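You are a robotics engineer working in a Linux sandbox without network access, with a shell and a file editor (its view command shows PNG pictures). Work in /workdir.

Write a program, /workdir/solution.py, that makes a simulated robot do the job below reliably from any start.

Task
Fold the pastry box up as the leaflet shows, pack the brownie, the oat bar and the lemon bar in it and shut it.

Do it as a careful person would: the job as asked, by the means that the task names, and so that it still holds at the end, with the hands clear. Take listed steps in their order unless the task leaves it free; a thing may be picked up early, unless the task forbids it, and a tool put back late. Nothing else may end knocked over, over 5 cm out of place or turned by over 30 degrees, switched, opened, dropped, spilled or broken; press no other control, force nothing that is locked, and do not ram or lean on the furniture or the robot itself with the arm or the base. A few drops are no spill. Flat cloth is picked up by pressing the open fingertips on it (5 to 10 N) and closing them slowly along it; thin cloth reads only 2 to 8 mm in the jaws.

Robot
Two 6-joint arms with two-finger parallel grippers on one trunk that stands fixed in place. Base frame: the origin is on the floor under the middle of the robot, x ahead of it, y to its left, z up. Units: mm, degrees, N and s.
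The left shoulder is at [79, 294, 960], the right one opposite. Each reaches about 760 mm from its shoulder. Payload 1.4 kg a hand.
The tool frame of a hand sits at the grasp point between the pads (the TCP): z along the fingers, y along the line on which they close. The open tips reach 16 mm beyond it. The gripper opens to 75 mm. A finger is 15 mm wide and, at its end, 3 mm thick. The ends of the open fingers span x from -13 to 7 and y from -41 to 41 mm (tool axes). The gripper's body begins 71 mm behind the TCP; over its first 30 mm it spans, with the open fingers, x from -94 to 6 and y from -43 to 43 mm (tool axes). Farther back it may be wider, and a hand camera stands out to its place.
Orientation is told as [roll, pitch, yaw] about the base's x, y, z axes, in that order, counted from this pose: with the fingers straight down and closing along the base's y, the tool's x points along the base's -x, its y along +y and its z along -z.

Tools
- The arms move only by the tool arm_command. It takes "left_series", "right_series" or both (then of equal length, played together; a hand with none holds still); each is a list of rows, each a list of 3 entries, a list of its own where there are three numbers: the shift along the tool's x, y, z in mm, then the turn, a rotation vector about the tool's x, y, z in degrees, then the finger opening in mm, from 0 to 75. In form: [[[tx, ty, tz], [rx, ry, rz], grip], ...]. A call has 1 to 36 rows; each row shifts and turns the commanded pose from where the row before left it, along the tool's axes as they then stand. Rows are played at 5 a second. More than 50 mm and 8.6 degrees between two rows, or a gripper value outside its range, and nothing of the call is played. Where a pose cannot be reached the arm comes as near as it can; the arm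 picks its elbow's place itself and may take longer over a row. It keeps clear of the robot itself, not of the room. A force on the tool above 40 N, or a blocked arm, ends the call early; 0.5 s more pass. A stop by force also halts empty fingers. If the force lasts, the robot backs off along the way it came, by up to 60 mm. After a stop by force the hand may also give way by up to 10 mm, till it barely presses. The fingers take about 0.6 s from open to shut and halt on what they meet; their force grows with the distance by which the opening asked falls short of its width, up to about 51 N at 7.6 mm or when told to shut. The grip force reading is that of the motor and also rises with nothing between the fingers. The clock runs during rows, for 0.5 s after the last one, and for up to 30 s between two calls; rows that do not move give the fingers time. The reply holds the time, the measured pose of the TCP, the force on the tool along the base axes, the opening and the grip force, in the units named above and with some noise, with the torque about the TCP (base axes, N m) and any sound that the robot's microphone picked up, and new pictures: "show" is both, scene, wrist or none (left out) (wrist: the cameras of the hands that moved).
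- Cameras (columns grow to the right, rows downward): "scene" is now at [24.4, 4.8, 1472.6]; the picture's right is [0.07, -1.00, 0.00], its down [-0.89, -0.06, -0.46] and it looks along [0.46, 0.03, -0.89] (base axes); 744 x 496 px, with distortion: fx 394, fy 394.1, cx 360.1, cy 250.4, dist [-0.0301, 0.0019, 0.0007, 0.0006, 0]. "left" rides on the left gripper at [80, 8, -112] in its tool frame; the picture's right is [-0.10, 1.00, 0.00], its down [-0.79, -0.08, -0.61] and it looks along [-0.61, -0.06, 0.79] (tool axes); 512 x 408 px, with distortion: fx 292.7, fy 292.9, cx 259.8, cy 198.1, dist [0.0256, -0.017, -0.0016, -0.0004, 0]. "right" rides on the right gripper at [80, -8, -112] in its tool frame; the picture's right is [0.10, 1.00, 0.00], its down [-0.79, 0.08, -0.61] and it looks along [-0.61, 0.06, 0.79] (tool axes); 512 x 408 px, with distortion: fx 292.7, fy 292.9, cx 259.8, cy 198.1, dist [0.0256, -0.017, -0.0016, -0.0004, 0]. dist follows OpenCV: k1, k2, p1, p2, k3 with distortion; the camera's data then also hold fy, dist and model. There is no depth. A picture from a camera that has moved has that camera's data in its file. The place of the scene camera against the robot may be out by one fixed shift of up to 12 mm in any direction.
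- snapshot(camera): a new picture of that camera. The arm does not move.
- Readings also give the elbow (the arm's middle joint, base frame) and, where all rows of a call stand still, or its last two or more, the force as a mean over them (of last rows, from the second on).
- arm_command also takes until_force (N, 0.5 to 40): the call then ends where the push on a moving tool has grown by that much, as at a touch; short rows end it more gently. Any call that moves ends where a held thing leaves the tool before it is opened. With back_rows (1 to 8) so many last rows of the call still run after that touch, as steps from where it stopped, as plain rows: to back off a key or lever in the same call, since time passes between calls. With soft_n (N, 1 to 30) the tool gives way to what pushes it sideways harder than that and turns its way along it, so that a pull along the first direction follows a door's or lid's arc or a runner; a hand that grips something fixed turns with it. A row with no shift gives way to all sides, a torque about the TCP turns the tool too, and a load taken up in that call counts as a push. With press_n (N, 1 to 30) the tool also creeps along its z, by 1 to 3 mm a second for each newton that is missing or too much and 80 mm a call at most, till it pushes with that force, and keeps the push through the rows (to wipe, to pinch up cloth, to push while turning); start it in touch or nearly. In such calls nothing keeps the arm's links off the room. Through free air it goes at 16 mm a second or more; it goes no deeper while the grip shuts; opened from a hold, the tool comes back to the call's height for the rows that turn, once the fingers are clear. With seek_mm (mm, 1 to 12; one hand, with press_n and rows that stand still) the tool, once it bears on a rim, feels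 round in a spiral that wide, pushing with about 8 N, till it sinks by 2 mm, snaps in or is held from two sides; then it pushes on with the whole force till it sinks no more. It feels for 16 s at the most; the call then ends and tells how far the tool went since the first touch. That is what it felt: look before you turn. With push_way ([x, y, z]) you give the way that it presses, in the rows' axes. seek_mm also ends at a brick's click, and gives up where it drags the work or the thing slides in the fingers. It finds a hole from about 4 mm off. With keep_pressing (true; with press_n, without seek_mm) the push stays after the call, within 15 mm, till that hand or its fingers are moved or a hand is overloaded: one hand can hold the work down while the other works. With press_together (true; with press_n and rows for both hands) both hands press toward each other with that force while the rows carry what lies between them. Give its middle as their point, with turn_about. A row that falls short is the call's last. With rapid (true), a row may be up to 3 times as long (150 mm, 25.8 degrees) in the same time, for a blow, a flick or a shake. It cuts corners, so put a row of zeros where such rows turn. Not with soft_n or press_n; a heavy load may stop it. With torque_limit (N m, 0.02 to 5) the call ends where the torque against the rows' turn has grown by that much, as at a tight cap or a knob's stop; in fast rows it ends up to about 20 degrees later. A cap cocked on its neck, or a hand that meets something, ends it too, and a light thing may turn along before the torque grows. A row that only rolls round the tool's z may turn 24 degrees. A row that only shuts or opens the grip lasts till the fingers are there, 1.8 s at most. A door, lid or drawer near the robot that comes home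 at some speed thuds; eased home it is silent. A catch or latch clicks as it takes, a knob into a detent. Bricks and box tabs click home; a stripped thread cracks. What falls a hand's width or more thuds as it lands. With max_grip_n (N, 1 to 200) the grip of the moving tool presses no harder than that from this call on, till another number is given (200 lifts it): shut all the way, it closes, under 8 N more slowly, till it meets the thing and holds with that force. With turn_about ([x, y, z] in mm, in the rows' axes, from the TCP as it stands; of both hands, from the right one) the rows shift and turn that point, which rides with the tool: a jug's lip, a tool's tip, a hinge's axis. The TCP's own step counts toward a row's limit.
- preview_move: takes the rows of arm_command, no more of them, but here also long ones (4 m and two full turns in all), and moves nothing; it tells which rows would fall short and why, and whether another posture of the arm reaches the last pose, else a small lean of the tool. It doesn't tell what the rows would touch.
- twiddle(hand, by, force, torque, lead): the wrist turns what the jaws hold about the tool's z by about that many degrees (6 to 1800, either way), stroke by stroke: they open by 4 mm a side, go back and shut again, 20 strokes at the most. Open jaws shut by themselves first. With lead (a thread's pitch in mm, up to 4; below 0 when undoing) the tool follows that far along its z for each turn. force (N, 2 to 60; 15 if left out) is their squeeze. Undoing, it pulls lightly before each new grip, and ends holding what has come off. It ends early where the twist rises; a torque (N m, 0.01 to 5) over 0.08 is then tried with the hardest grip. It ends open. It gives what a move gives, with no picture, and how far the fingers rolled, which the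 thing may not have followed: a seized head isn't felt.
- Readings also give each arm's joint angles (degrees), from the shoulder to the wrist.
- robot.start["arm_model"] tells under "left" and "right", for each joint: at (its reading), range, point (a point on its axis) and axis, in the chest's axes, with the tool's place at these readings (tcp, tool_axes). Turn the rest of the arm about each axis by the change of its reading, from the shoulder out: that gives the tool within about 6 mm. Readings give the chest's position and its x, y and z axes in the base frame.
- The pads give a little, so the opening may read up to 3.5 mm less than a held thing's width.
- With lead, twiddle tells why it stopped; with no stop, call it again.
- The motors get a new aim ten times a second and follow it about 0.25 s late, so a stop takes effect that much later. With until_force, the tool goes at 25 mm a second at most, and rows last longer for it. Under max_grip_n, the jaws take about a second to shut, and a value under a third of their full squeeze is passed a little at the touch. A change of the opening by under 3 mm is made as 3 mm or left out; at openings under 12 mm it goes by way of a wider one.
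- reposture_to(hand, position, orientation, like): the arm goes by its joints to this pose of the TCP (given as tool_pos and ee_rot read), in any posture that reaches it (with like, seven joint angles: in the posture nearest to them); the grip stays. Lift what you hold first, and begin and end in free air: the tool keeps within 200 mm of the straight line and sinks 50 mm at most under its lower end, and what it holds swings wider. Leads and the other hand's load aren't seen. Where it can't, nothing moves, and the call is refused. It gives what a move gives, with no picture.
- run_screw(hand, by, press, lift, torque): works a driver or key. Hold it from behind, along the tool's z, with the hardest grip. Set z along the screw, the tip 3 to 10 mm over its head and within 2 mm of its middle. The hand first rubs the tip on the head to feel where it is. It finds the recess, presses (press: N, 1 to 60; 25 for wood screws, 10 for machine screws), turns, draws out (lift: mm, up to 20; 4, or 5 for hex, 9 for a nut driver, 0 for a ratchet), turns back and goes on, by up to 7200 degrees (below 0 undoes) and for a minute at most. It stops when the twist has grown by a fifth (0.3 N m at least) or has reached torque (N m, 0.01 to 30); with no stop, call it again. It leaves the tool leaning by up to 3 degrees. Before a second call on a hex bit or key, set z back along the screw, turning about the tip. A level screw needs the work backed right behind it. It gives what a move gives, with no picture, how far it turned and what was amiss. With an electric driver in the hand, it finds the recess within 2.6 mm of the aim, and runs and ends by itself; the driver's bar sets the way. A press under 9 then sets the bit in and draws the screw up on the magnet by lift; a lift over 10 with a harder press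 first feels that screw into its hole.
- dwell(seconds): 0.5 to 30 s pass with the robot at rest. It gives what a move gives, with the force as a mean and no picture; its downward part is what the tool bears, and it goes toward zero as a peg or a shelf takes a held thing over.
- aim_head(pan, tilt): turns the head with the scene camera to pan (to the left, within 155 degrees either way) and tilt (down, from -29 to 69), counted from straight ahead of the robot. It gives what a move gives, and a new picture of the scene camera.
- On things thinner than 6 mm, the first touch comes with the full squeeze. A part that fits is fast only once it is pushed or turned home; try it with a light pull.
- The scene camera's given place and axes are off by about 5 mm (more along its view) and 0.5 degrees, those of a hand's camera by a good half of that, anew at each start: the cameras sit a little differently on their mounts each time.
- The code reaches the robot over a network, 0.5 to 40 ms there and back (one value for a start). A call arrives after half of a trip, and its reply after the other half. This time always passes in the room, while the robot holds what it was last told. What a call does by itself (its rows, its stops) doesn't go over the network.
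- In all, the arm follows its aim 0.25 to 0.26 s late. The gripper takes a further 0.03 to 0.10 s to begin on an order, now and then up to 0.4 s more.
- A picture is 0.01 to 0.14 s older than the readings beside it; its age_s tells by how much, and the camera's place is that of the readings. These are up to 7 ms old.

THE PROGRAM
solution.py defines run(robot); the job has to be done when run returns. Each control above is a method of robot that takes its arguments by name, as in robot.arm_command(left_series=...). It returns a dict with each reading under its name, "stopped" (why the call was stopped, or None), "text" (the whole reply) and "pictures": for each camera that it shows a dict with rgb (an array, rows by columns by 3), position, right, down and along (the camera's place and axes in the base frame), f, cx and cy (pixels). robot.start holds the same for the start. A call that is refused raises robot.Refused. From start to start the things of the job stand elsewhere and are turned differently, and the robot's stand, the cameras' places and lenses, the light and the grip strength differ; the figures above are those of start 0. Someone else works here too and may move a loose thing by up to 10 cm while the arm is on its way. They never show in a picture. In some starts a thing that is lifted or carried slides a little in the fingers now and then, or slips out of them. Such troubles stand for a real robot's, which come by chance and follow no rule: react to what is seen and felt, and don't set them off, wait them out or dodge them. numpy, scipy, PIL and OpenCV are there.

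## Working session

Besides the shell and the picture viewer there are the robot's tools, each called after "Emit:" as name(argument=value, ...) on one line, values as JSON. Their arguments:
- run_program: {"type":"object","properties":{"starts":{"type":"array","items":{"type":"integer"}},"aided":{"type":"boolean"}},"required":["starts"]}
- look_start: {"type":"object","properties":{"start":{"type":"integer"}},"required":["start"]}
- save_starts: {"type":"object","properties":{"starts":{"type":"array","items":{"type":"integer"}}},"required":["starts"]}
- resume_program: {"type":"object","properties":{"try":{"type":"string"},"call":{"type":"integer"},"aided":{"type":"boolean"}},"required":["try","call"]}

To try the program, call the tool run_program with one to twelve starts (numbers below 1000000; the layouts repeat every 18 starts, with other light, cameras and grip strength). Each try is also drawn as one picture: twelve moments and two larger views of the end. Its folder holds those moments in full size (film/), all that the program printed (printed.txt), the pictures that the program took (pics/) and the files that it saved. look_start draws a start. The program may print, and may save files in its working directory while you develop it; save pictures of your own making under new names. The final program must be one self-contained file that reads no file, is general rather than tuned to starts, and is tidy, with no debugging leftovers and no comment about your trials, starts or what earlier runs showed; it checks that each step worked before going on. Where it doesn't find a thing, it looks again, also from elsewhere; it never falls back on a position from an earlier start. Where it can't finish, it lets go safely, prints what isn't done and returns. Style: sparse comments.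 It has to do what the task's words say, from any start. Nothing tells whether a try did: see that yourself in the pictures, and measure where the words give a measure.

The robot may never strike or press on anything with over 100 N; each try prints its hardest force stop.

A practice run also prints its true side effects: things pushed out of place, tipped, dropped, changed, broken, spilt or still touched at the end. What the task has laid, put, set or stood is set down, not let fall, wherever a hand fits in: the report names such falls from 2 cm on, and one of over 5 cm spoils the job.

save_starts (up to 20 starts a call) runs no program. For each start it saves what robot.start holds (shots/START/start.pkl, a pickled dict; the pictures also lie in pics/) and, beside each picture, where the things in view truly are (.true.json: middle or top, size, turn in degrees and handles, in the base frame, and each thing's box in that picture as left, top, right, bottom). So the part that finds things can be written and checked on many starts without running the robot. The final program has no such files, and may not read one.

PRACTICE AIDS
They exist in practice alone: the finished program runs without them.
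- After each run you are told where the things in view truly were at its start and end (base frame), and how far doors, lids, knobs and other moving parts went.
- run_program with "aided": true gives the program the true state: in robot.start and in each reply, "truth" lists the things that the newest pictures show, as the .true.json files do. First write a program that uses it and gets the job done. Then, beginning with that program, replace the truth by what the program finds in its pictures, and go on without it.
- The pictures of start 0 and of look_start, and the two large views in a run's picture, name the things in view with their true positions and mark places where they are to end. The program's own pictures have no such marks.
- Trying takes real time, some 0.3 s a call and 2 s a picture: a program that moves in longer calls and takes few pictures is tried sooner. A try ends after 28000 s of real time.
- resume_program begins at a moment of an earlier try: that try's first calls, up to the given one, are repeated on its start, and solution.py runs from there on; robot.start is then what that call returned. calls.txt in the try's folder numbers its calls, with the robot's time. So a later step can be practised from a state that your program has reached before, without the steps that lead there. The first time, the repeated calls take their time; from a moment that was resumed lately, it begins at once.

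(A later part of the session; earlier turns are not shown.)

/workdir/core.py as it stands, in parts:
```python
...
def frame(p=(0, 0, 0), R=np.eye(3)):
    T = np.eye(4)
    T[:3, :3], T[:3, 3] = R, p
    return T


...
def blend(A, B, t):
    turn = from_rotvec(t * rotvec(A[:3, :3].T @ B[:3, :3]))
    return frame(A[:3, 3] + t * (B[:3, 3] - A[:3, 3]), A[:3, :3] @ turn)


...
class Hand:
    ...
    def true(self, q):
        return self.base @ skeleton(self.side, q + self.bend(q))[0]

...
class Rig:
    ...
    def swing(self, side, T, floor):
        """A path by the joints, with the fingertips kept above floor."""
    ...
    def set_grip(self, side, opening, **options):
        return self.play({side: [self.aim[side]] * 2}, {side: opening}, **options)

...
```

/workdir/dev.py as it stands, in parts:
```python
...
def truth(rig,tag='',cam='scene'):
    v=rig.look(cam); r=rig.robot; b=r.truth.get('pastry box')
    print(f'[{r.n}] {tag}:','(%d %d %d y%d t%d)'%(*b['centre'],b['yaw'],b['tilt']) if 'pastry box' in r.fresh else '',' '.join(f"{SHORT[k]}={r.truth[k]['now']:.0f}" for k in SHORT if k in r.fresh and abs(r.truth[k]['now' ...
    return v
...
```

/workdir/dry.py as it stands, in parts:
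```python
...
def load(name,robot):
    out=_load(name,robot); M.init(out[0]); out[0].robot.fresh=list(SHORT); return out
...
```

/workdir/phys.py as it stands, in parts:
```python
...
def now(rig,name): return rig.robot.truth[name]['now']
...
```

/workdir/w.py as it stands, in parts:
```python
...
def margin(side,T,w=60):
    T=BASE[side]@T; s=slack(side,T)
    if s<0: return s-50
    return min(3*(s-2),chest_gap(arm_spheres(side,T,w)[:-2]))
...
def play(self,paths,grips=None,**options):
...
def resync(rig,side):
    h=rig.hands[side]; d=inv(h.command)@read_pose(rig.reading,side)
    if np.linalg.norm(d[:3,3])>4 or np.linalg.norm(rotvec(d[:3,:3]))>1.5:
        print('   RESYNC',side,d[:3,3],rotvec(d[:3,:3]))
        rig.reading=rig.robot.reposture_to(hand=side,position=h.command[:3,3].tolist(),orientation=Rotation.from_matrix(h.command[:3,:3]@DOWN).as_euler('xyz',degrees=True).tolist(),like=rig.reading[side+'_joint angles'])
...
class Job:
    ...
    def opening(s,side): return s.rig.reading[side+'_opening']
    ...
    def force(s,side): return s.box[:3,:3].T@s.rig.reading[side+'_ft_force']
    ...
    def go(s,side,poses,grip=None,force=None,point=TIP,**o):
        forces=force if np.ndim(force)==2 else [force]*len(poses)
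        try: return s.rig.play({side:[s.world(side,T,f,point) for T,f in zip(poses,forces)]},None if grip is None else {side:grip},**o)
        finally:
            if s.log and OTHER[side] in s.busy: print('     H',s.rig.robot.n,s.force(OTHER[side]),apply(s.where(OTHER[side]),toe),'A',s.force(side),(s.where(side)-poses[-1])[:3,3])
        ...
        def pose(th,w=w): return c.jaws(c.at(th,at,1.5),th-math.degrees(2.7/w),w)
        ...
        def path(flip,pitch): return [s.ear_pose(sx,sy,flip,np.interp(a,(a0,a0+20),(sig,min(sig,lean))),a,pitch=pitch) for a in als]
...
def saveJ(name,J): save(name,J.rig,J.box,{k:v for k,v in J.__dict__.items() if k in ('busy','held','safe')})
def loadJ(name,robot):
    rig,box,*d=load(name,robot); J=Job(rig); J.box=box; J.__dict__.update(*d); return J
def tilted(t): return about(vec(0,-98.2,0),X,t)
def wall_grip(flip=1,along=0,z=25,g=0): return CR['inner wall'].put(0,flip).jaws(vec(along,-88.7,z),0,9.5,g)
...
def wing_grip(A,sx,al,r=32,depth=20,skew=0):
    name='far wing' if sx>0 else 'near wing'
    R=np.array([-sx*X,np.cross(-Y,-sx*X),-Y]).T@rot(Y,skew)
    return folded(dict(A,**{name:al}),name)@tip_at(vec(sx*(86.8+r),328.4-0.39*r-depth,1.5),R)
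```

```bash
cd /workdir; cat dev.py phys.py dry.py mont.py; ls runs/065*; ls runs/065*/film runs/065*/pics | head -50; cat runs/065*/printed.txt | tail -30
```

```text
import sys,pickle,os,time
sys.path.insert(0,'/workdir')
from core import *
np.set_printoptions(precision=1,suppress=True,linewidth=170)
class Counted:
    def __init__(s,robot,n=0): s.r=robot; s.n=n; s.start=robot.start; s.Refused=robot.Refused; s.truth={}
    def __getattr__(s,k):
        f=getattr(s.r,k)
        def g(**a):
            s.n+=1; r=f(**a)
            for t in r.get('truth') or []: s.truth[t['name'].replace('pastry box ','')]=t
            if r.get('truth'): s.fresh=[t['name'].replace('pastry box ','') for t in r['truth']]
            for l in r['text'].split('\n'):
                if l.split(':')[0] not in r and 'joints allow' not in l and l.strip(): print('  [%d] TEXT'%s.n,l[:300])
            for k2 in r:
                if not k2.startswith(('left','right','chest','head pan','time','text','pictures','truth','stopped','taken')) or (k2=='stopped' and r[k2]): print('  [%d]'%s.n,k2,r[k2])
            return r
        return g
def save(name,rig,*rest):
    r=rig.robot; rig.robot=None; rd=rig.reading; rig.reading={k:v for k,v in rd.items() if k!='pictures'}
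    rig.old=r.truth; pickle.dump((r.n,rig,rest),open(f'/workdir/ck/{name}.pkl','wb')); rig.robot=r; rig.reading=rd; print('CHECKPOINT',name,'call',r.n)
def load(name,robot):
    n,rig,rest=pickle.load(open(f'/workdir/ck/{name}.pkl','rb')); rig.robot=Counted(robot,n); rig.robot.truth.update(getattr(rig,'old',{})); return (rig,)+tuple(rest)
SHORT={'left side':'Ls','right side':'Rs','left front ear':'LFe','right front ear':'RFe','left back ear':'LBe','right back ear':'RBe','front wall':'FW','wall top':'WT','inner wall':'IW','back wall':'BW','lid':'lid','left lid wing':'Lw','right lid wing':'Rw','lid flap':'flap'}
def truth(rig,tag='',cam='scene'):
    v=rig.look(cam); r=rig.robot; b=r.truth.get('pastry box')
    print(f'[{r.n}] {tag}:','(%d %d %d y%d t%d)'%(*b['centre'],b['yaw'],b['tilt']) if 'pastry box' in r.fresh else '',' '.join(f"{SHORT[k]}={r.truth[k]['now']:.0f}" for k in SHORT if k in r.fresh and abs(r.truth[k]['now'])>0.5))
    return v
def status(rig,side,box,tag=''):
    print('   ',tag,side,'tip',apply(inv(box),rig.tip(side)),'aim',apply(inv(box),apply(rig.aim[side],TIP)),'F',box[:3,:3].T@rig.reading[side+'_ft_force'],'open',rig.reading[side+'_opening'])
toe=vec(7,0,16)
def fly(rig,side,T,g=None,up=40):
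    rig.play({side:rig.swing(side,shifted(T,up*Z),775+up)},{side:g} if g is not None else None); rig.play({side:[shifted(T,z*Z) for z in [u for u in range(up-15,25,-15)]+[25,15,10,7,4,2,0]]})
def away(rig,side,up=70):
    rig.move(side,shifted(rig.aim[side],up*Z),step=20); rig.play({side:rig.swing(side,park_pose(side),830)})
def heading(side,p): return math.degrees(math.atan2(p[1]-300*SIDE[side],p[0]-60))
def about(p,axis,deg): return frame(p)@frame(R=rot(axis,deg))@frame(-np.asarray(p,float))
def both(rig,tag,side,box):
    T=inv(box)@rig.pose(side); o=rig.reading[side+'_opening']
    print('   ',tag,'tips',apply(T,(1.5,o/2,16)),apply(T,(1.5,-o/2,16)),'aimz',round(apply(inv(box)@rig.aim[side],TIP)[2]-apply(T,TIP)[2],1),'F',box[:3,:3].T@rig.reading[side+'_ft_force'],'open',o,'gf',rig.reading[side+'_gripper_force'])
def refind(rig,box,side,p,yaw=None,pitch=0,use=None):
    p=apply(box,p); T=tip_at(p,attitude(heading(side,p) if yaw is None else yaw,pitch))
    rig.play({side:rig.swing(side,T,p[2])+[T]}); b,c=locate_blank(rig.look(side),box,(20,10,5,3),use)
    d=inv(box)@b; print('   refind',d[:2,3],round(math.degrees(math.atan2(d[1,0],d[0,0])),1),c); return b
def ang(rig,side,name):
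    rig.look(side); return rig.robot.truth[name]['now']
def pinch_lift(rig,box,side,h,u,reach,yaw,angles,G=13,P=8,name=None,rate=2,pitch=0,pt=TIP,back=0):
    a=np.cross(u,Z)
    def pose(inner,outer,press=0):
        d=outer-inner; R=rot(a,math.degrees(math.atan2(d[2],d@u)))@attitude(yaw,pitch)
        return box@tip_at((inner+outer)/2-press*Z,R,pt)
    def edge(th): return h+rot(a,th)@(u*reach-Z*1.2)
    i0=h-u*(72-reach)+Z*1.5; o0=edge(0)+u*3
    fly(rig,side,pose(i0,o0,-2),75)
    rig.play({side:[pose(i0,o0,p) for p in list(range(0,P,2))+[P,P,P]]})
    i1=i0+3*u
    rig.play({side:[pose(i1,edge(0),P)]*6},{side:40},max_grip_n=max(G,16)); rig.play({side:[pose(i1,edge(0),P)]*2},{side:40},max_grip_n=G); both(rig,'G%d P%d'%(G,P),side,box)
    last=0; out=[]
    for th in angles:
        rig.play({side:[pose(i1,edge(t),P) for t in np.linspace(last,th,1+math.ceil(abs(th-last)/rate))[1:]]})
        out.append('%g:%.1f(%.0f)'%(th,ang(rig,side,name),rig.reading[side+'_gripper_force'])); last=th
        if rig.reading[side+'_gripper_force']<1: break
    if back and rig.reading[side+'_gripper_force']>=1:
        rig.play({side:[pose(i1,edge(t),P) for t in np.arange(last,back,-1.0)]})
    rig.set_grip(side,75); rig.move(side,rig.aim[side]@frame((0,0,-30)),step=10); rig.move(side,shifted(rig.aim[side],40*Z),step=20)
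    print(' '.join(out),'end',ang(rig,side,name))
def hold(rig,box,side,p,pitch=25,press=6,dyaw=0):
    p=apply(box,vec(p[0],p[1],3)); T=tip_at(p,attitude(heading(side,p)+dyaw,pitch),toe)
    fly(rig,side,shifted(T,2*Z),0); rig.play({side:[shifted(T,-d*Z) for d in list(np.arange(0,press,2))+[press]*2]})
    print('   hold',side,rig.reading[side+'_ft_force'],apply(inv(box)@rig.pose(side),toe))
_play=Rig.play
def checked_play(self,paths,grips=None,**o):
    n=max(len(p) for p in paths.values()); worst=999
    for i in list(range(0,n,2))+[n-1]:
        S=[arm_spheres(s,paths[s][min(i,len(paths[s])-1)] if s in paths else self.aim[s],self.hands[s].grip) for s in SIDE]
        if S[0] is not None and S[1] is not None: worst=min(worst,gap(*S))
    if worst<10: print('   GAP',round(worst))
    if worst<-3: raise Failed('arms collide')
    return _play(self,paths,grips,**o)
Rig.play=checked_play
def best_hold(box,side,others,near,need=30):
    best=None
    for x in range(-75,76,15):
        for y in range(-80,81,20):
            p=apply(box,(x,y,3))
            for pitch in (15,30,45,60):
                for dy,roll in ((0,0),(0,20),(0,-20)):
                    T=tip_at(p,attitude(heading(side,p)+dy,pitch,roll),toe)
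                    if slack(side,T)<6: continue
                    g=min(gap(arm_spheres(side,T,0),S) for S in others)
                    c=np.hypot(x-near[0],y-near[1])+5*max(0,need-g)+0.2*abs(roll)+0.1*pitch
                    if best is None or c<best[0]: best=c,T,(x,y,pitch,roll,round(g))
    print('   best hold',best[2]); return best[1]
def press(rig,box,side,T,depth):
    fly(rig,side,shifted(T,2*Z),0); rig.play({side:[shifted(T,-d*Z) for d in list(np.arange(0,depth,2))+[depth]*2]})
    print('   hold',side,rig.reading[side+'_ft_force'],apply(inv(box)@rig.pose(side),toe))
def quiet(rig):
    rig.robot.aim_head(pan=150,tilt=-25)
class Crease:
    def __init__(s,name,h,u,reach): s.name,s.h,s.u,s.reach=name,vec(*h,1.5),vec(*u,0),reach; s.a=np.cross(s.u,Z)
def pinch(rig,box,side,c,top,yaw,pitch=0,G=14,P=12,rate=2,at=1.5,every=10,twist=0,A0=0):
    pt=toe
    w=c.reach*cosd(A0)-at; phi=-math.degrees(2.5/w)
    def pose(th,press):
        R=rot(c.a,th); S=rot(c.a,th+phi); p=np.interp(th,(3,13),(pitch,pitch+twist))
        return box@tip_at(c.h+R@(at*c.u+1.5*Z)+S@c.u*w/2-press*Z,S@attitude(yaw,p),pt)
    fly(rig,side,pose(0,-2),w+9)
    rig.play({side:[pose(0,p) for p in list(range(0,P,2))+[P,P]]})
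    rig.play({side:[pose(0,P)]*7},{side:w-15},max_grip_n=G); last=0
    print('  pinch',c.name,G,P,at,pitch,'Fz',rig.reading[side+'_ft_force'][2],end=': ')
    for th in list(range(0,top,every))+[top]:
        if th: rig.play({side:[pose(f,P) for f in np.arange(last+0.5,th+0.1,0.5) if f%rate==0 or (twist and 3<f<13)]})
        last=th; o=rig.reading[side+'_opening']; T=inv(box)@rig.pose(side); pi=min((apply(T,pt+k*Y*o/2)-c.h)@c.u for k in (1,-1))
        print('%d %.1f o%.1f in%.1f g%.0f'%(th,ang(rig,side,c.name),o,pi,rig.reading[side+'_gripper_force']),end=' | ')
        if rig.reading[side+'_gripper_force']<2: break
    else: rig.play({side:[pose(f,P) for f in np.arange(top,max(top-30,13 if twist else 4),-3)]})
    rig.set_grip(side,w+14); rig.move(side,rig.aim[side]@frame((0,0,-50)),step=15); rig.move(side,shifted(rig.aim[side],30*Z),step=20)
    A=ang(rig,side,c.name); print('set',A); return A
def squeeze(rig,box,side,c,A0,tops,yaw,pitch=0,low=6):
    pt=toe if pitch>0 else TIP
    def pose(w,phi):
        R=rot(c.a,phi); return box@tip_at(c.h+R@(c.u*(w/2-1.5)+low*Z),R@attitude(yaw,pitch),pt)
    w=min(75,max(c.reach*cosd(A0),0)+20)
    fly(rig,side,shifted(pose(w-10,0),0*Z),w,up=70)
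    for top,secs in tops:
        ws=np.linspace(w-10,3,10); rig.play({side:[pose(x,0) for x in ws]+[pose(3,0)]*3},{side:list(ws)+[0]},max_grip_n=200)
        print('  squeeze',c.name,ang(rig,side,c.name),'o',rig.reading[side+'_opening'],end=' ')
        rig.play({side:[pose(3,f) for f in np.linspace(0,top-90,1+int(abs(top-90)/4))]+[pose(3,top-90)]*2}); secs and rig.robot.dwell(seconds=secs); print('top',top,secs,ang(rig,side,c.name),end=' ')
        rig.play({side:[pose(3,f) for f in np.linspace(top-90,0,1+int(abs(top-90)/6))]})
        rig.play({side:[pose(x,0) for x in np.linspace(3,w-10,5)]+[pose(w-10,0)]},{side:list(np.linspace(3,w,5))})
        A=ang(rig,side,c.name); print('set',A)
    rig.move(side,shifted(rig.aim[side],70*Z),step=20)
    return A

def flat_marks(*up):
    use=np.ones(len(MARK_AT),bool)
    for s in up: use&=~((MARK_AT[:,0]*s>90)&(abs(MARK_AT[:,1])<156))
    return use
def preview(rig,side,poses):
    last=rig.hands[side].command; rows=[]
    for T in poses:
        C=rig.hands[side].as_read(T); d=inv(last)@C; rows.append([d[:3,3].tolist(),rotvec(d[:3,:3]).tolist(),rig.hands[side].grip]); last=C
    return rig.robot.r.preview_move(**{side+'_series':rows})
from dev import *
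OFF=None
LOCAL={'left side':(-91.3,0),'right side':(91.3,0),'front wall':(0,-96.7),'back wall':(0,96.7)}
def tbox(rig,tag='',cam='scene'):
    truth(rig,tag,cam); r=rig.robot
    P=[(LOCAL[k],r.truth[k]['pivot'][:2]) for k in LOCAL if k in r.fresh]
    if 'pastry box' in r.fresh: P.append(((0,0),r.truth['pastry box']['centre'][:2]))
    yaws=[]
    for k,off in (('left side',90),('right side',-90),('front wall',180),('back wall',0)):
        if k in r.fresh: a=r.truth[k]['axis']; yaws.append(wrap(math.degrees(math.atan2(a[1],a[0]))-off))
    yaw=np.mean(yaws); R=rot(Z,yaw)[:2,:2]
    c=np.mean([np.array(w)-R@l for l,w in P],0)
    B=frame((*c,TABLE),rot(Z,yaw))
    return B if not hasattr(rig,'off') else rig.off@B
def now(rig,name): return rig.robot.truth[name]['now']
class Hinge:
    def __init__(s,name,h,u,reach,yaw):
        s.name,s.h,s.u,s.reach,s.R=name,vec(*h,1.5),vec(*u,0),reach,attitude(yaw); s.a=np.cross(s.u,Z)
    def at(s,angle,r,n=0): return s.h+rot(s.a,angle)@(r*s.u+n*Z)
    def jaws(s,inner,lean,w,press=0):
        S=rot(s.a,lean); return tip_at(inner+S@s.u*w/2-press*Z,S@s.R)
def go(rig,box,side,poses,grip=None,**o): return rig.play({side:[box@T for T in poses]},None if grip is None else {side:grip},**o)
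def pinch(rig,box,side,c,A0,top,G=14,P=12,at=1.5,hold=5):
    w=c.reach*cosd(A0)-at; phi=-math.degrees(2.5/w)
    pose=lambda th,p: c.jaws(c.at(th,at,1.5),th+phi,w,p)
    fly(rig,side,box@pose(0,-2),w+9)
    go(rig,box,side,[pose(0,p) for p in list(range(0,P,2))+[P,P]])
    go(rig,box,side,[pose(0,P)]*7,w-15,max_grip_n=G); o=rig.reading[side+'_opening']
    go(rig,box,side,[pose(f,P) for f in np.r_[np.arange(1,min(top,18),1.0),np.arange(18,top+0.1,2.0)]]); rig.robot.dwell(seconds=hold)
    print('  pinch',c.name,'o',o,'top',ang(rig,side,c.name),'o',rig.reading[side+'_opening'],'g',rig.reading[side+'_gripper_force'],end=' ')
    if rig.reading[side+'_gripper_force']>2: go(rig,box,side,[pose(f,P) for f in np.arange(top,top*0.45,-3)])
    rig.set_grip(side,w+14); rig.move(side,rig.aim[side]@frame((0,0,-50)),step=15); rig.move(side,shifted(rig.aim[side],30*Z),step=20)
    A=ang(rig,side,c.name); print('set',A); return A
def fold(rig,box,side,c,A0,top,hold=8,P=6,lean=50):
    w=c.reach*cosd(A0)+8; base=c.at(0,-1.5,1.5); rho=c.reach-20
    fly(rig,side,box@c.jaws(base,0,w,-2),w+4,up=70)
    ws=list(np.linspace(w,3,int(w/3.2)))
    go(rig,box,side,[c.jaws(base,0,w,p) for p in range(0,P,2)]+[c.jaws(base,0,x,P) for x in ws+[3,3]],[w+4]*(P//2)+ws,max_grip_n=30)
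    print('  fold',c.name,ang(rig,side,c.name),'o',rig.reading[side+'_opening'],end=' ')
    go(rig,box,side,[c.jaws(c.at(90,r,3),0,6) for r in np.linspace(0,rho,7)],6)
    face=lambda th,p: c.jaws(c.at(th,rho,1.5),th-90,3,p)
    go(rig,box,side,[face(90,0)]*4,0,max_grip_n=200)
    go(rig,box,side,[face(th,min(4,(th-90)/4)) for th in np.linspace(90,min(top,90+lean),14)]); print('faces',ang(rig,side,c.name),end=' ')
    if top>90+lean:
        def push(th,p,w=12): return c.jaws(c.at(th,rho,-1.5)-rot(c.a,lean)@c.u*w,lean,w,p)
        go(rig,box,side,[push(th,6) for th in np.linspace(90+lean,top,8)],12)
        p=6
        for k in range(2):
            err=(inv(box)@rig.pose(side))[2,3]-push(top,0)[2,3]; print('push',ang(rig,side,c.name),'err %.1f'%err,end=' ')
            p+=err; go(rig,box,side,[push(top,p)]*2)
        rig.robot.dwell(seconds=hold); print('held',ang(rig,side,c.name),end=' ')
        go(rig,box,side,[push(th,p*(th-90-lean)/(top-90-lean)+2) for th in np.linspace(top,90+lean,5)])
    else: rig.robot.dwell(seconds=hold)
    go(rig,box,side,[c.jaws(c.at(th,rho,6),th-90,12) for th in np.linspace(min(top,90+lean),90,8)],12)
    rig.set_grip(side,40); rig.move(side,shifted(rig.aim[side],60*Z),step=20)
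    A=ang(rig,side,c.name); print('set',A); return A
def park(rig,side): rig.play({side:rig.swing(side,park_pose(side),870)})
# dry run of solution.py against a mock with perfect tracking; truth stays as in the checkpoint
import sys,pickle,runpy; sys.path.insert(0,'/workdir')
import dev; from dev import *
st=pickle.load(open('shots/15/start.pkl','rb'))
class Mock:
    Refused=KeyError; start=st
    def init(s,rig):
        s.rig=rig; s.T={k:rig.hands[k].command.copy() for k in SIDE}; s.o={k:rig.hands[k].grip for k in SIDE}; s.rows=0
    def rep(s):
        r={'stopped':None,'text':'','pictures':st['pictures']}
        for k in SIDE:
            T=s.T[k]; r.update({k+'_tool_pos':T[:3,3].tolist(),k+'_ee_rot':Rotation.from_matrix(T[:3,:3]@DOWN).as_euler('xyz',degrees=True).tolist(),k+'_opening':s.o[k],k+'_gripper_force':10,k+'_ft_force':[0,0,0],k+'_joint angles':[0]*7})
        return r
    def arm_command(s,**a):
        for k in SIDE:
            for t,w,g in a.get(k+'_series',[]): s.T[k]=s.T[k]@frame(t,from_rotvec(np.array(w))); s.o[k]=g
        return s.rep()
    def snapshot(s,camera):
        r=s.rep(); r['truth']=[t for t in s.rig.robot.truth.values() if 'name' in t]; return r
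    def __getattr__(s,k): return lambda **a: s.rep()
M=Mock(); _load=dev.load
def load(name,robot):
    out=_load(name,robot); M.init(out[0]); out[0].robot.fresh=list(SHORT); return out
dev.load=load; dev.save=lambda *a: print('(save)',a[0])
import w; w.truth=lambda *a: None; w.Job.see=lambda s,tag='': s.box
w.Job.ang=lambda s,side,*n: s.rig.robot.truth[n[0]]['now'] if len(n)==1 else [s.rig.robot.truth[k]['now'] for k in n]
runpy.run_path('solution.py')['run'](M)
import sys,cv2,numpy as np
# usage: mont.py out cols scale files...   (hand pictures are turned upright with prefix r:)
out,cols,sc=sys.argv[1],int(sys.argv[2]),float(sys.argv[3]); ims=[]
for f in sys.argv[4:]:
    r=f.startswith('r:'); f=f[2:] if r else f
    im=cv2.imread(f)
    if r: im=im[::-1,::-1].copy()
    im=cv2.resize(im,None,fx=sc,fy=sc,interpolation=cv2.INTER_CUBIC if sc>1 else cv2.INTER_AREA)
    cv2.putText(im,f.split('/')[-1][:-4],(4,14),0,0.45,(0,255,255),1); ims.append(im)
H=max(i.shape[0] for i in ims);W=max(i.shape[1] for i in ims);n=-(-len(ims)//cols)
M=np.zeros((H*n,W*cols,3),np.uint8)
for k,i in enumerate(ims): M[k//cols*H:k//cols*H+i.shape[0],k%cols*W:k%cols*W+i.shape[1]]=i
cv2.imwrite(out,M)
calls.txt
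film
film.png
pics
printed.txt
solution.py
runs/065_start15/film:
00_804s.png
01_825s.png
02_825s.png
03_838s.png
04_838s.png
05_843s.png
06_843s.png
07_850s.png
08_850s.png
09_855s.png
10_855s.png
11_857s.png

runs/065_start15/pics:
524_scene.json
524_scene.png
527_scene.json
527_scene.png
531_scene.json
531_scene.png
534_scene.json
534_scene.png
538_scene.json
538_scene.png
[457] up: (399 -53 743 y6 t1) Ls=89 Rs=89 LBe=87 RBe=87 FW=90 WT=90 IW=90 lid=29 Lw=1 Rw=1 flap=-5
     [('l', 2.0, array([-4. ,  3.5,  0.1]), array([ 0.1,  4.6, -1.7])), ('r', 8.7, array([ 0.3, -0.3,  2. ]), array([-1.5, -0.6,  1.2]))]
[461] rest: (399 -53 741 y6 t0) Ls=89 Rs=89 LBe=84 RBe=83 FW=90 WT=90 IW=91 BW=18 lid=9 Lw=1
     [('l', 50.2, array([-1.4, -1.5, -1. ]), array([ 1.3,  0.3, -0.8])), ('r', 8.7, array([ 0.1, -0.8,  2.8]), array([-1.3, -0.8,  1.2]))]
[464] moved: (406 -23 742 y19 t0) Ls=89 Rs=89 LBe=84 RBe=83 FW=90 WT=90 IW=91 BW=19 lid=9 Lw=1
[[ 1.  -0.   0.   1.5]
 [ 0.   1.   0.   2.5]
 [ 0.   0.   1.   0. ]
 [ 0.   0.   0.   1. ]]
CHECKPOINT raised call 464
[468] grip: (406 -23 741 y19 t0) Ls=89 Rs=89 LBe=84 RBe=83 FW=90 WT=90 IW=91 BW=19 lid=9 Lw=1
     [('l', 0.0, array([ 0.4, -1. , -0.5]), array([ 73.5, 119.5, 134.6])), ('r', 8.7, array([-2.8, -1. ,  1.2]), array([-1. , -2.2,  1.3]))]
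  [469] stopped stopped in row 7 (left hand): the force on the tool passed its limit at 56 N (the readings are from after the stop); the commanded pose is now the measured one
  [469] the left forearm leant on something, up to 6 N 
  [469] stops so far 1, the hardest at 56 N
Traceback (most recent call last):
  File "solution.py", line 20, in run
    J.go(L,[P(a) for a in np.arange(a0,a1+1,4)]); rep(a1)
    ~~~~^^^^^^^^^^^^^^^^^^^^^^^^^^^^^^^^^^^^^^^^
  File "/workdir/w.py", line 102, in go
    try: return s.rig.play({side:[s.world(side,T,f,point) for T,f in zip(poses,forces)]},None if grip is None else {side:grip},**o)
                ~~~~~~~~~~^^^^^^^^^^^^^^^^^^^^^^^^^^^^^^^^^^^^^^^^^^^^^^^^^^^^^^^^^^^^^^^^^^^^^^^^^^^^^^^^^^^^^^^^^^^^^^^^^^^^^^^^^
  File "/workdir/w.py", line 61, in play
    raise Failed(why)
core.Failed: stopped in row 7 (left hand): the force on the tool passed its limit at 56 N (the readings are from after the stop); the commanded pose is now the measured one
```

```bash
cd /workdir; python3 mont.py v/a.png 2 1 runs/065_start15/pics/524_scene.png runs/065_start15/pics/527_scene.png runs/065_start15/pics/531_scene.png runs/065_start15/pics/538_scene.png; ls start0/pics v | head -80
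```

```text
start0/pics:
000_left.json
000_left.png
000_right.json
000_right.png
000_scene.json
000_scene.png

v:
a.png
b.png
m0.png
m1.png
m2.png
o0.png
o1.png
```

View /workdir/v/a.png

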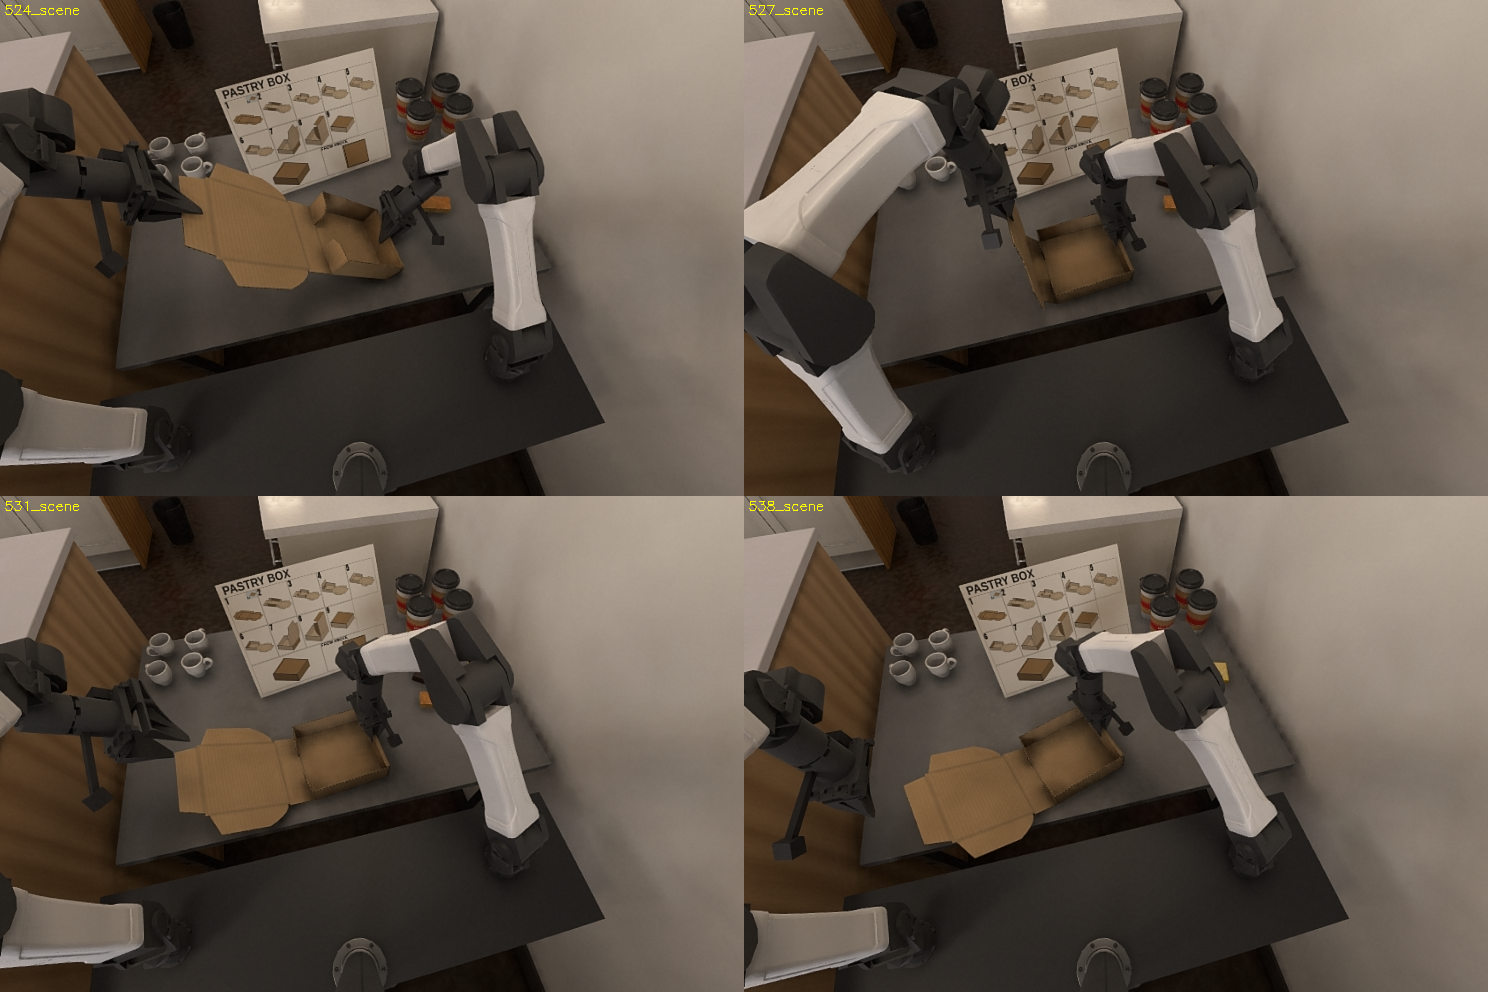

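```bash
cd /workdir; ls shots/15 shots/15/pics; python3 - <<'E'
import json,glob
f=glob.glob('shots/15/pics/*scene*.true.json')[0]
d=json.load(open(f))
d=d if isinstance(d,list) else d.get('things',d)
for t in d: print(json.dumps(t)[:420])
E
ls runs | tail -70 | tr '\n' ' '
```

```text
shots/15:
pics
start.pkl

shots/15/pics:
000_left.json
000_left.png
000_left.true.json
000_right.json
000_right.png
000_right.true.json
000_scene.json
000_scene.png
000_scene.true.json
{"name": "pastry box", "centre": [379.0, -87.0, 741.0], "size": [183.0, 193.0, 3.0], "yaw": 9.0, "tilt": 0, "foot_top_z": [740.0, 743.0], "box": [314, 225, 404, 311]}
{"name": "brownie", "centre": [605.0, -350.0, 752.0], "size": [55.0, 55.0, 24.0], "yaw": 143.0, "tilt": 0, "foot_top_z": [740.0, 764.0], "box": [411, 167, 435, 189]}
{"name": "pastry box inside", "top": [378.0, -85.0, 743.0], "size": [156.0, 156.0], "yaw": 9.0}
{"name": "oat bar", "centre": [507.0, -350.0, 751.0], "size": [85.0, 45.0, 22.0], "yaw": 73.0, "tilt": 0, "foot_top_z": [740.0, 762.0], "box": [419, 196, 451, 213]}
{"name": "lemon bar", "centre": [574.0, -503.0, 750.0], "size": [70.0, 45.0, 21.0], "yaw": -17.0, "tilt": 0, "foot_top_z": [740.0, 761.0], "box": [465, 167, 485, 189]}
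{"name": "pastry box left back ear", "centre": [242.0, 17.0, 741.0], "handles": [[250.0, 41.0, 741.0]], "moves": "turns", "axis": [0.99, 0.15, 0.0], "pivot": [246.0, -12.0, 741.0], "now": 0.0, "shut_open": [90.0, 0.0], "box": [309, 311, 340, 336]}
{"name": "pastry box back wall", "centre": [360.0, 36.0, 741.0], "moves": "turns", "axis": [0.99, 0.15, 0.0], "pivot": [364.0, 9.0, 741.0], "now": -0.0, "shut_open": [90.0, 0.0], "box": [295, 263, 331, 319]}
{"name": "pastry box left side", "centre": [261.0, -104.0, 741.0], "moves": "turns", "axis": [-0.15, 0.99, 0.0], "pivot": [288.0, -100.0, 741.0], "now": -0.0, "shut_open": [90.0, 0.0], "box": [332, 282, 412, 331]}
{"name": "pastry box left lid wing", "centre": [234.0, 141.0, 741.0], "handles": [[215.0, 151.0, 741.0]], "moves": "turns", "axis": [-0.15, 0.99, 0.0], "pivot": [256.0, 141.0, 741.0], "now": 0.0, "shut_open": [90.0, 0.0], "box": [235, 317, 306, 362]}
{"name": "pastry box lid", "centre": [342.0, 154.0, 741.0], "moves": "turns", "axis": [0.99, 0.15, 0.0], "pivot": [356.0, 63.0, 741.0], "now": 0.0, "shut_open": [90.0, 0.0], "box": [218, 261, 308, 347]}
{"name": "pastry box right back ear", "centre": [478.0, 53.0, 741.0], "handles": [[470.0, 74.0, 741.0]], "moves": "turns", "axis": [0.99, 0.15, 0.0], "pivot": [483.0, 24.0, 741.0], "now": 0.0, "shut_open": [90.0, 0.0]}
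{"name": "pastry box inner wall", "centre": [406.0, -270.0, 741.0], "handles": [[409.0, -289.0, 741.0]], "moves": "turns", "axis": [-0.99, -0.15, 0.0], "pivot": [402.0, -243.0, 741.0], "now": -0.0, "shut_open": [90.0, 0.0], "box": [396, 213, 442, 273]}
{"name": "pastry box left front ear", "centre": [279.0, -226.0, 741.0], "handles": [[293.0, -246.0, 741.0]], "moves": "turns", "axis": [-0.99, -0.15, 0.0], "pivot": [274.0, -197.0, 741.0], "now": -0.0, "shut_open": [90.0, 0.0], "box": [404, 275, 432, 301]}
{"name": "pastry box right side", "centre": [496.0, -69.0, 741.0], "moves": "turns", "axis": [0.15, -0.99, 0.0], "pivot": [469.0, -73.0, 741.0], "now": 0.0, "shut_open": [90.0, 0.0], "box": [345, 211, 373, 234]}
{"name": "pastry box wall top", "centre": [402.0, -240.0, 741.0], "moves": "turns", "axis": [-0.99, -0.15, 0.0], "pivot": [401.0, -236.0, 741.0], "now": -0.0, "shut_open": [90.0, 0.0], "box": [394, 218, 425, 273]}
{"name": "pastry box front wall", "centre": [397.0, -209.0, 741.0], "moves": "turns", "axis": [-0.99, -0.15, 0.0], "pivot": [393.0, -182.0, 741.0], "now": -0.0, "shut_open": [90.0, 0.0], "box": [375, 218, 424, 282]}
002_start7 003_start7 004_start0 005_start15 006_start15 007_start15 008_start15 009_start15 010_start15 011_start15 012_start17 013_start17 013_start3 014_start17 015_start17 016_start17 017_start17 018_start17 019_start17 020_start17 021_start17 022_start17 023_start17 024_start17 025_start17 026_start17 027_start17 028_start17 029_start17 030_start17 031_start17 032_start17 033_start17 034_start17 035_start17 036_start17 037_start17 038_start15 039_start15 040_start15 041_start15 042_start15 043_start15 044_start15 045_start15 046_start15 047_start15 048_start15 049_start15 050_start15 051_start15 052_start15 053_start15 054_start15 055_start15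 056_start15 057_start15 058_start15 059_start15 060_start15 061_start15 062_start15 063_start15 064_start15 065_start15 
```

```bash
cd /workdir; ls runs/002_start7/pics runs/003_start7/pics runs/004_start0/pics runs/005_start15/pics| head -70; cat runs/003_start7/solution.py | head -40
```

```text
runs/002_start7/pics:
000_left.json
000_left.png
000_right.json
000_right.png
000_scene.json
000_scene.png
002_left.json
002_left.png
002_scene.json
002_scene.png
005_left.json
005_left.png
006_left.json
006_left.png
007_left.json
007_left.png
008_scene.json
008_scene.png

runs/003_start7/pics:
000_left.json
000_left.png
000_right.json
000_right.png
000_scene.json
000_scene.png
002_left.json
002_left.png
003_left.json
003_left.png
004_left.json
004_left.png
007_right.json
007_right.png
008_right.json
008_right.png
010_right.json
010_right.png
011_right.json
011_right.png
012_right.json
012_right.png
013_right.json
013_right.png
015_right.json
015_right.png
016_right.json
016_right.png

runs/004_start0/pics:
000_left.json
000_left.png
000_right.json
000_right.png
000_scene.json
000_scene.png
002_left.json
002_left.png
003_left.json
003_left.png
004_left.json
004_left.png
006_left.json
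006_left.png
007_left.json
007_left.png

runs/005_start15/pics:
000_left.json
import sys; sys.path.insert(0,'/workdir')
from lib0 import *
from kin2 import margin
def run(robot):
    st=robot.start
    P={h:pose(st,h) for h in ['left','right']}
    def go(h,p1,R1,g=75,show='none'):
        p,R=P[h]
        print('margin',margin(h,np.array(p1,float),R1))
        r=robot.arm_command(**{h+'_series':rows_between(p,R,np.array(p1,float),R1,g)},show=show)
        P[h]=np.array(p1,float),R1
        print('cmd',p1,'got',r[h+'_tool_pos'],r[h+'_ee_rot'],r[h+'_ft_force'],r['time'],r['stopped'])
        return r
    go('left',[350,250,1000],rpy2R([0,0,0]))
    go('left',[660,20,1080],rpy2R([0,-50,-5]),show='wrist')
    go('left',[690,20,1020],rpy2R([0,-50,-5]),show='wrist')
    go('left',[650,20,930],rpy2R([0,-50,-5]),show='wrist')
    go('left',[350,250,1000],rpy2R([0,0,0]))
    go('right',[660,-170,1080],rpy2R([0,-50,0]),show='wrist')
    go('right',[690,-170,1020],rpy2R([0,-50,0]),show='wrist')
    go('right',[680,-100,1020],rpy2R([0,-50,0]),show='wrist')
    go('right',[670,-100,940],rpy2R([0,-50,0]),show='wrist')
    go('right',[670,-170,940],rpy2R([0,-50,0]),show='wrist')
    go('right',[460,-240,900],rpy2R([0,10,0]),show='wrist')
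    go('right',[460,-260,800],rpy2R([0,10,0]),show='wrist')
    go('right',[460,-260,800],rpy2R([0,10,0]),0,show='wrist')
```

```bash
cd /workdir; python3 mont.py v/a.png 2 1.7 r:runs/003_start7/pics/003_left.png r:runs/003_start7/pics/004_left.png r:runs/003_start7/pics/010_right.png r:runs/003_start7/pics/011_right.png
```

```text
(no output)
```

View /workdir/v/a.png

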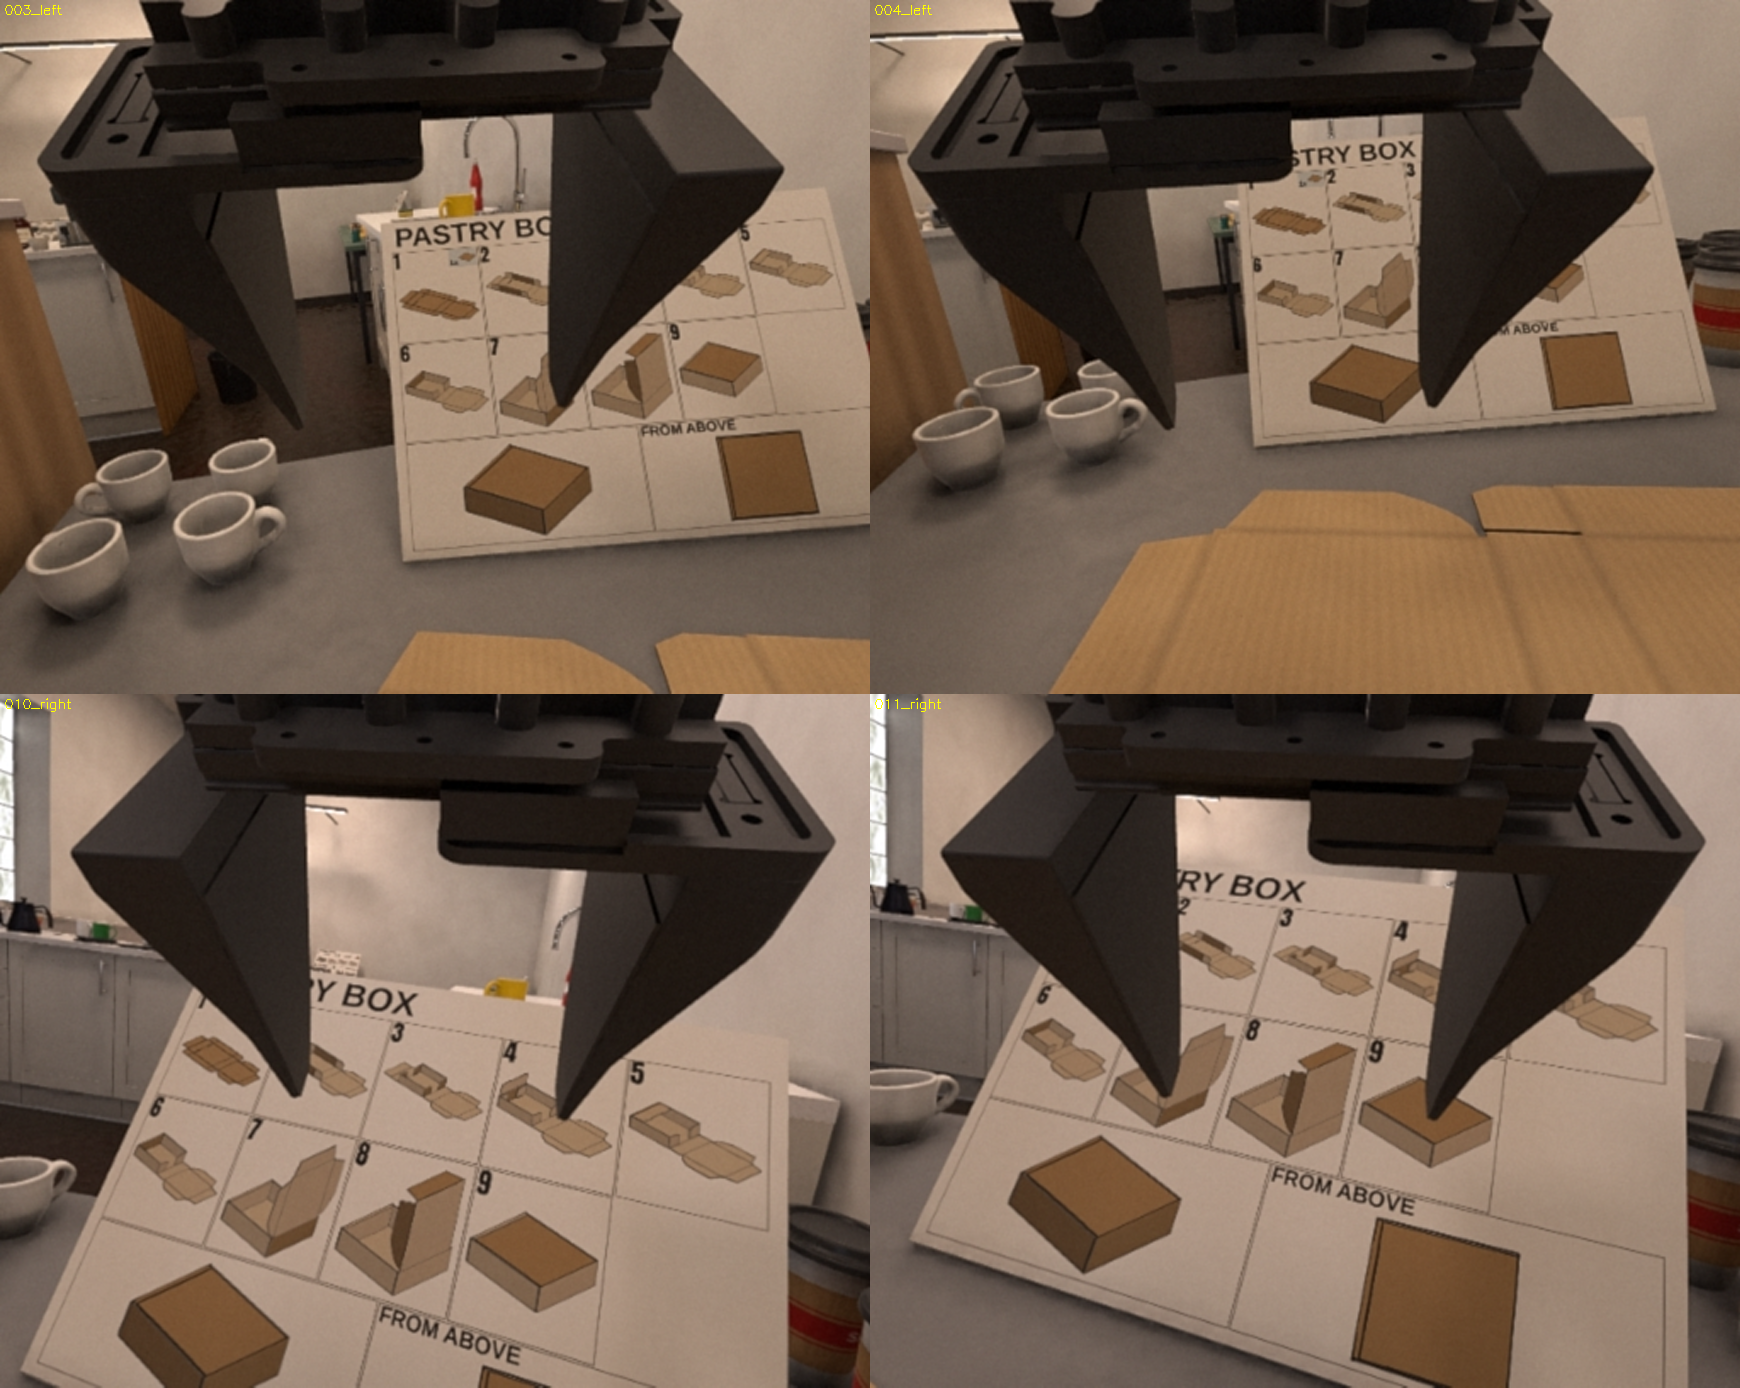

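```bash
cd /workdir
cat > t.py <<'E'
from w import *
for B in [(406,-23,19),(380,40,30),(360,80,45),(420,-60,20),(440,-100,0)]:
  box=frame((B[0],B[1],740),rot(Z,B[2])); print(B)
  for t,A in [(0,(50,20)),(0,(50,40)),(25,(0,0)),(35,(0,0)),(45,(0,0)),(55,(0,0)),(20,(19,9)),(30,(19,9)),(40,(19,9)),(15,(50,15))]:
    out=[]
    for sx in (-1,1):
      best=max((min([margin('left',box@tilted(t)@wing_grip(dict(back=A[0],lid=A[1]),sx,al,skew=g),3) for al in (0,50,100,146)]+[margin('left',box@tilted(t)@wing_grip(dict(back=A[0],lid=A[1]),sx,0,skew=g)@frame((0,0,-45)),40)]),g) for g in (0,-12,12,-24,24))
      out.append('%4d(%3d)'%best)
    print('  ',t,A,*out,'R',round(margin('right',box@tilted(t)@wall_grip(),9)))
E
python3 t.py
```

```text
(406, -23, 19)
   0 (50, 20)   59( 12)   39(  0) R 96
   0 (50, 40)   25(  0)    9(-12) R 96
   25 (0, 0)  -72( 12)  -58( 12) R 98
   35 (0, 0)   30( 24)  -51(  0) R 90
   45 (0, 0)   53( 12)   25(  0) R 73
   55 (0, 0)   28(  0)   27(-12) R 46
   20 (19, 9)   46( 12)    0(  0) R 100
   30 (19, 9)   36( 12)    5(  0) R 95
   40 (19, 9)   14(  0)  -51(-12) R 83
   15 (50, 15)   18(  0)    4(-12) R 101
(380, 40, 30)
   0 (50, 20)   58(  0)   56(  0) R 75
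   0 (50, 40)   25(  0)   40(-12) R 75
   25 (0, 0)   -5( 24)  -61( 12) R 72
   35 (0, 0)  -59( 24)  -52( 12) R 60
   45 (0, 0)   54(  0)   31(  0) R 33
   55 (0, 0)   38(  0)   40(-12) R -62
   20 (19, 9)    6(  0)    4( 12) R 76
   30 (19, 9)   37(  0)   23(  0) R 67
   40 (19, 9)    7(  0)   17(-12) R 49
   15 (50, 15)   14(  0)   31(-12) R 78
(360, 80, 45)
   0 (50, 20)   56(  0)   70(-12) R -50
   0 (50, 40)   30(-12)   58(-24) R -50
   25 (0, 0)   -4( 24)  -58( 24) R -149
   35 (0, 0)  -56( 12)  -50( 12) R -149
   45 (0, 0)   55(-24)   26(-12) R -149
   55 (0, 0)   39(-12)   46(-12) R -149
   20 (19, 9)    3(  0)   38(  0) R -149
   30 (19, 9)   38(-12)   50(-12) R -149
   40 (19, 9)   11(-12)   22(-12) R -149
   15 (50, 15)   18(-12)   39(-24) R -149
(420, -60, 20)
   0 (50, 20)   63( 12)   40(  0) R 96
   0 (50, 40)   20(  0)  -50(-24) R 96
   25 (0, 0)  -58( 24)    6( 12) R 82
   35 (0, 0)   36( 12)   29(  0) R 66
   45 (0, 0)   67( 12)   44(  0) R 41
   55 (0, 0)   43(  0)   38(-12) R -1
   20 (19, 9)   58( 12)   29(  0) R 88
   30 (19, 9)   43( 12)   26(-12) R 75
   40 (19, 9)   17(  0)  -55(-24) R 55
   15 (50, 15)   19(  0)  -51(-24) R 92
(440, -100, 0)
   0 (50, 20)  -67( 12) -149( 24) R 112
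   0 (50, 40)  -60(  0) -149( 24) R 112
   25 (0, 0)  -91(-24) -111(-12) R 131
   35 (0, 0)  -71( 24)  -86(-12) R 131
   45 (0, 0)  -74( 12) -149( 24) R 124
   55 (0, 0)  -73(  0) -149( 24) R 96
   20 (19, 9)  -71( 24)  -75(-12) R 130
   30 (19, 9)  -71( 12) -149( 24) R 132
   40 (19, 9)  -79(-12) -149( 24) R 128
   15 (50, 15)  -65(  0) -149( 24) R 127
```

```bash
cd /workdir; cat > solution.py <<'E'
import sys; sys.path.insert(0,'/workdir')
from w import *
def run(robot):
    J=loadJ('raised',robot); R,L='right','left'
    def rep(t):
        truth(J.rig,t); print('    ',[(k[0],J.opening(k),J.force(k),(J.rig.pose(k)-J.rig.aim[k])[:3,3]) for k in SIDE])
    W=wall_grip(); B=frame((420,-55,740),rot(Z,20)); J.rig.play({R:[blend(J.box,B,k/8)@W for k in range(9)]}); J.box=B; t=22
    J.go(R,[tilted(a)@W for a in np.linspace(0,t,10)]); rep('tilt')
    for sx,g in ((-1,12),(1,0)):
        A=dict(back=now(J.rig,'back wall'),lid=now(J.rig,'lid')); P=lambda a: tilted(t)@wing_grip(A,sx,a,depth=20,skew=g); T=P(0)
        J.rig.play({L:J.rig.swing(L,J.box@T@frame((0,0,-60)),1020)},{L:50}); resync(J.rig,L); J.go(L,[T@frame((0,0,-d)) for d in (60,60,50,40,30,20,10,0,0)]); J.go(L,[T]*5,0,max_grip_n=200); rep('grip')
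        for a0,a1 in ((0,60),(60,110),(110,150)):
            J.go(L,[P(a) for a in np.arange(a0,a1+1,5)]); rep(a1)
        J.rig.robot.dwell(seconds=8); J.go(L,[P(a) for a in np.arange(150,83,-6)]); T=P(84); J.go(L,[T]*3); J.rig.set_grip(L,30); J.go(L,[T@frame((0,0,-d)) for d in (15,30,45,60,80)]); rep('set')
    saveJ('airwings',J)
E
python3 dry.py
```

```text
     [('l', 50.0, array([0., 0., 0.]), array([-0., -0., -0.])), ('r', 0.0, array([0., 0., 0.]), array([-0., -0., -0.]))]
     [('l', 0.0, array([0., 0., 0.]), array([-0.,  0., -0.])), ('r', 0.0, array([0., 0., 0.]), array([-0., -0., -0.]))]
     [('l', 0.0, array([0., 0., 0.]), array([-0.,  0., -0.])), ('r', 0.0, array([0., 0., 0.]), array([-0., -0., -0.]))]
     [('l', 0.0, array([0., 0., 0.]), array([-0.,  0., -0.])), ('r', 0.0, array([0., 0., 0.]), array([-0., -0., -0.]))]
     [('l', 0.0, array([0., 0., 0.]), array([-0.,  0., -0.])), ('r', 0.0, array([0., 0., 0.]), array([-0., -0., -0.]))]
     [('l', 30.0, array([0., 0., 0.]), array([-0.,  0., -0.])), ('r', 0.0, array([0., 0., 0.]), array([-0., -0., -0.]))]
     [('l', 0.0, array([0., 0., 0.]), array([-0., -0., -0.])), ('r', 0.0, array([0., 0., 0.]), array([-0., -0., -0.]))]
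     [('l', 0.0, array([0., 0., 0.]), array([-0.,  0., -0.])), ('r', 0.0, array([0., 0., 0.]), array([-0., -0., -0.]))]
     [('l', 0.0, array([0., 0., 0.]), array([-0.,  0., -0.])), ('r', 0.0, array([0., 0., 0.]), array([-0., -0., -0.]))]
     [('l', 0.0, array([0., 0., 0.]), array([-0.,  0., -0.])), ('r', 0.0, array([0., 0., 0.]), array([-0., -0., -0.]))]
     [('l', 30.0, array([0., 0., 0.]), array([-0.,  0., -0.])), ('r', 0.0, array([0., 0., 0.]), array([-0., -0., -0.]))]
(save) airwings
```

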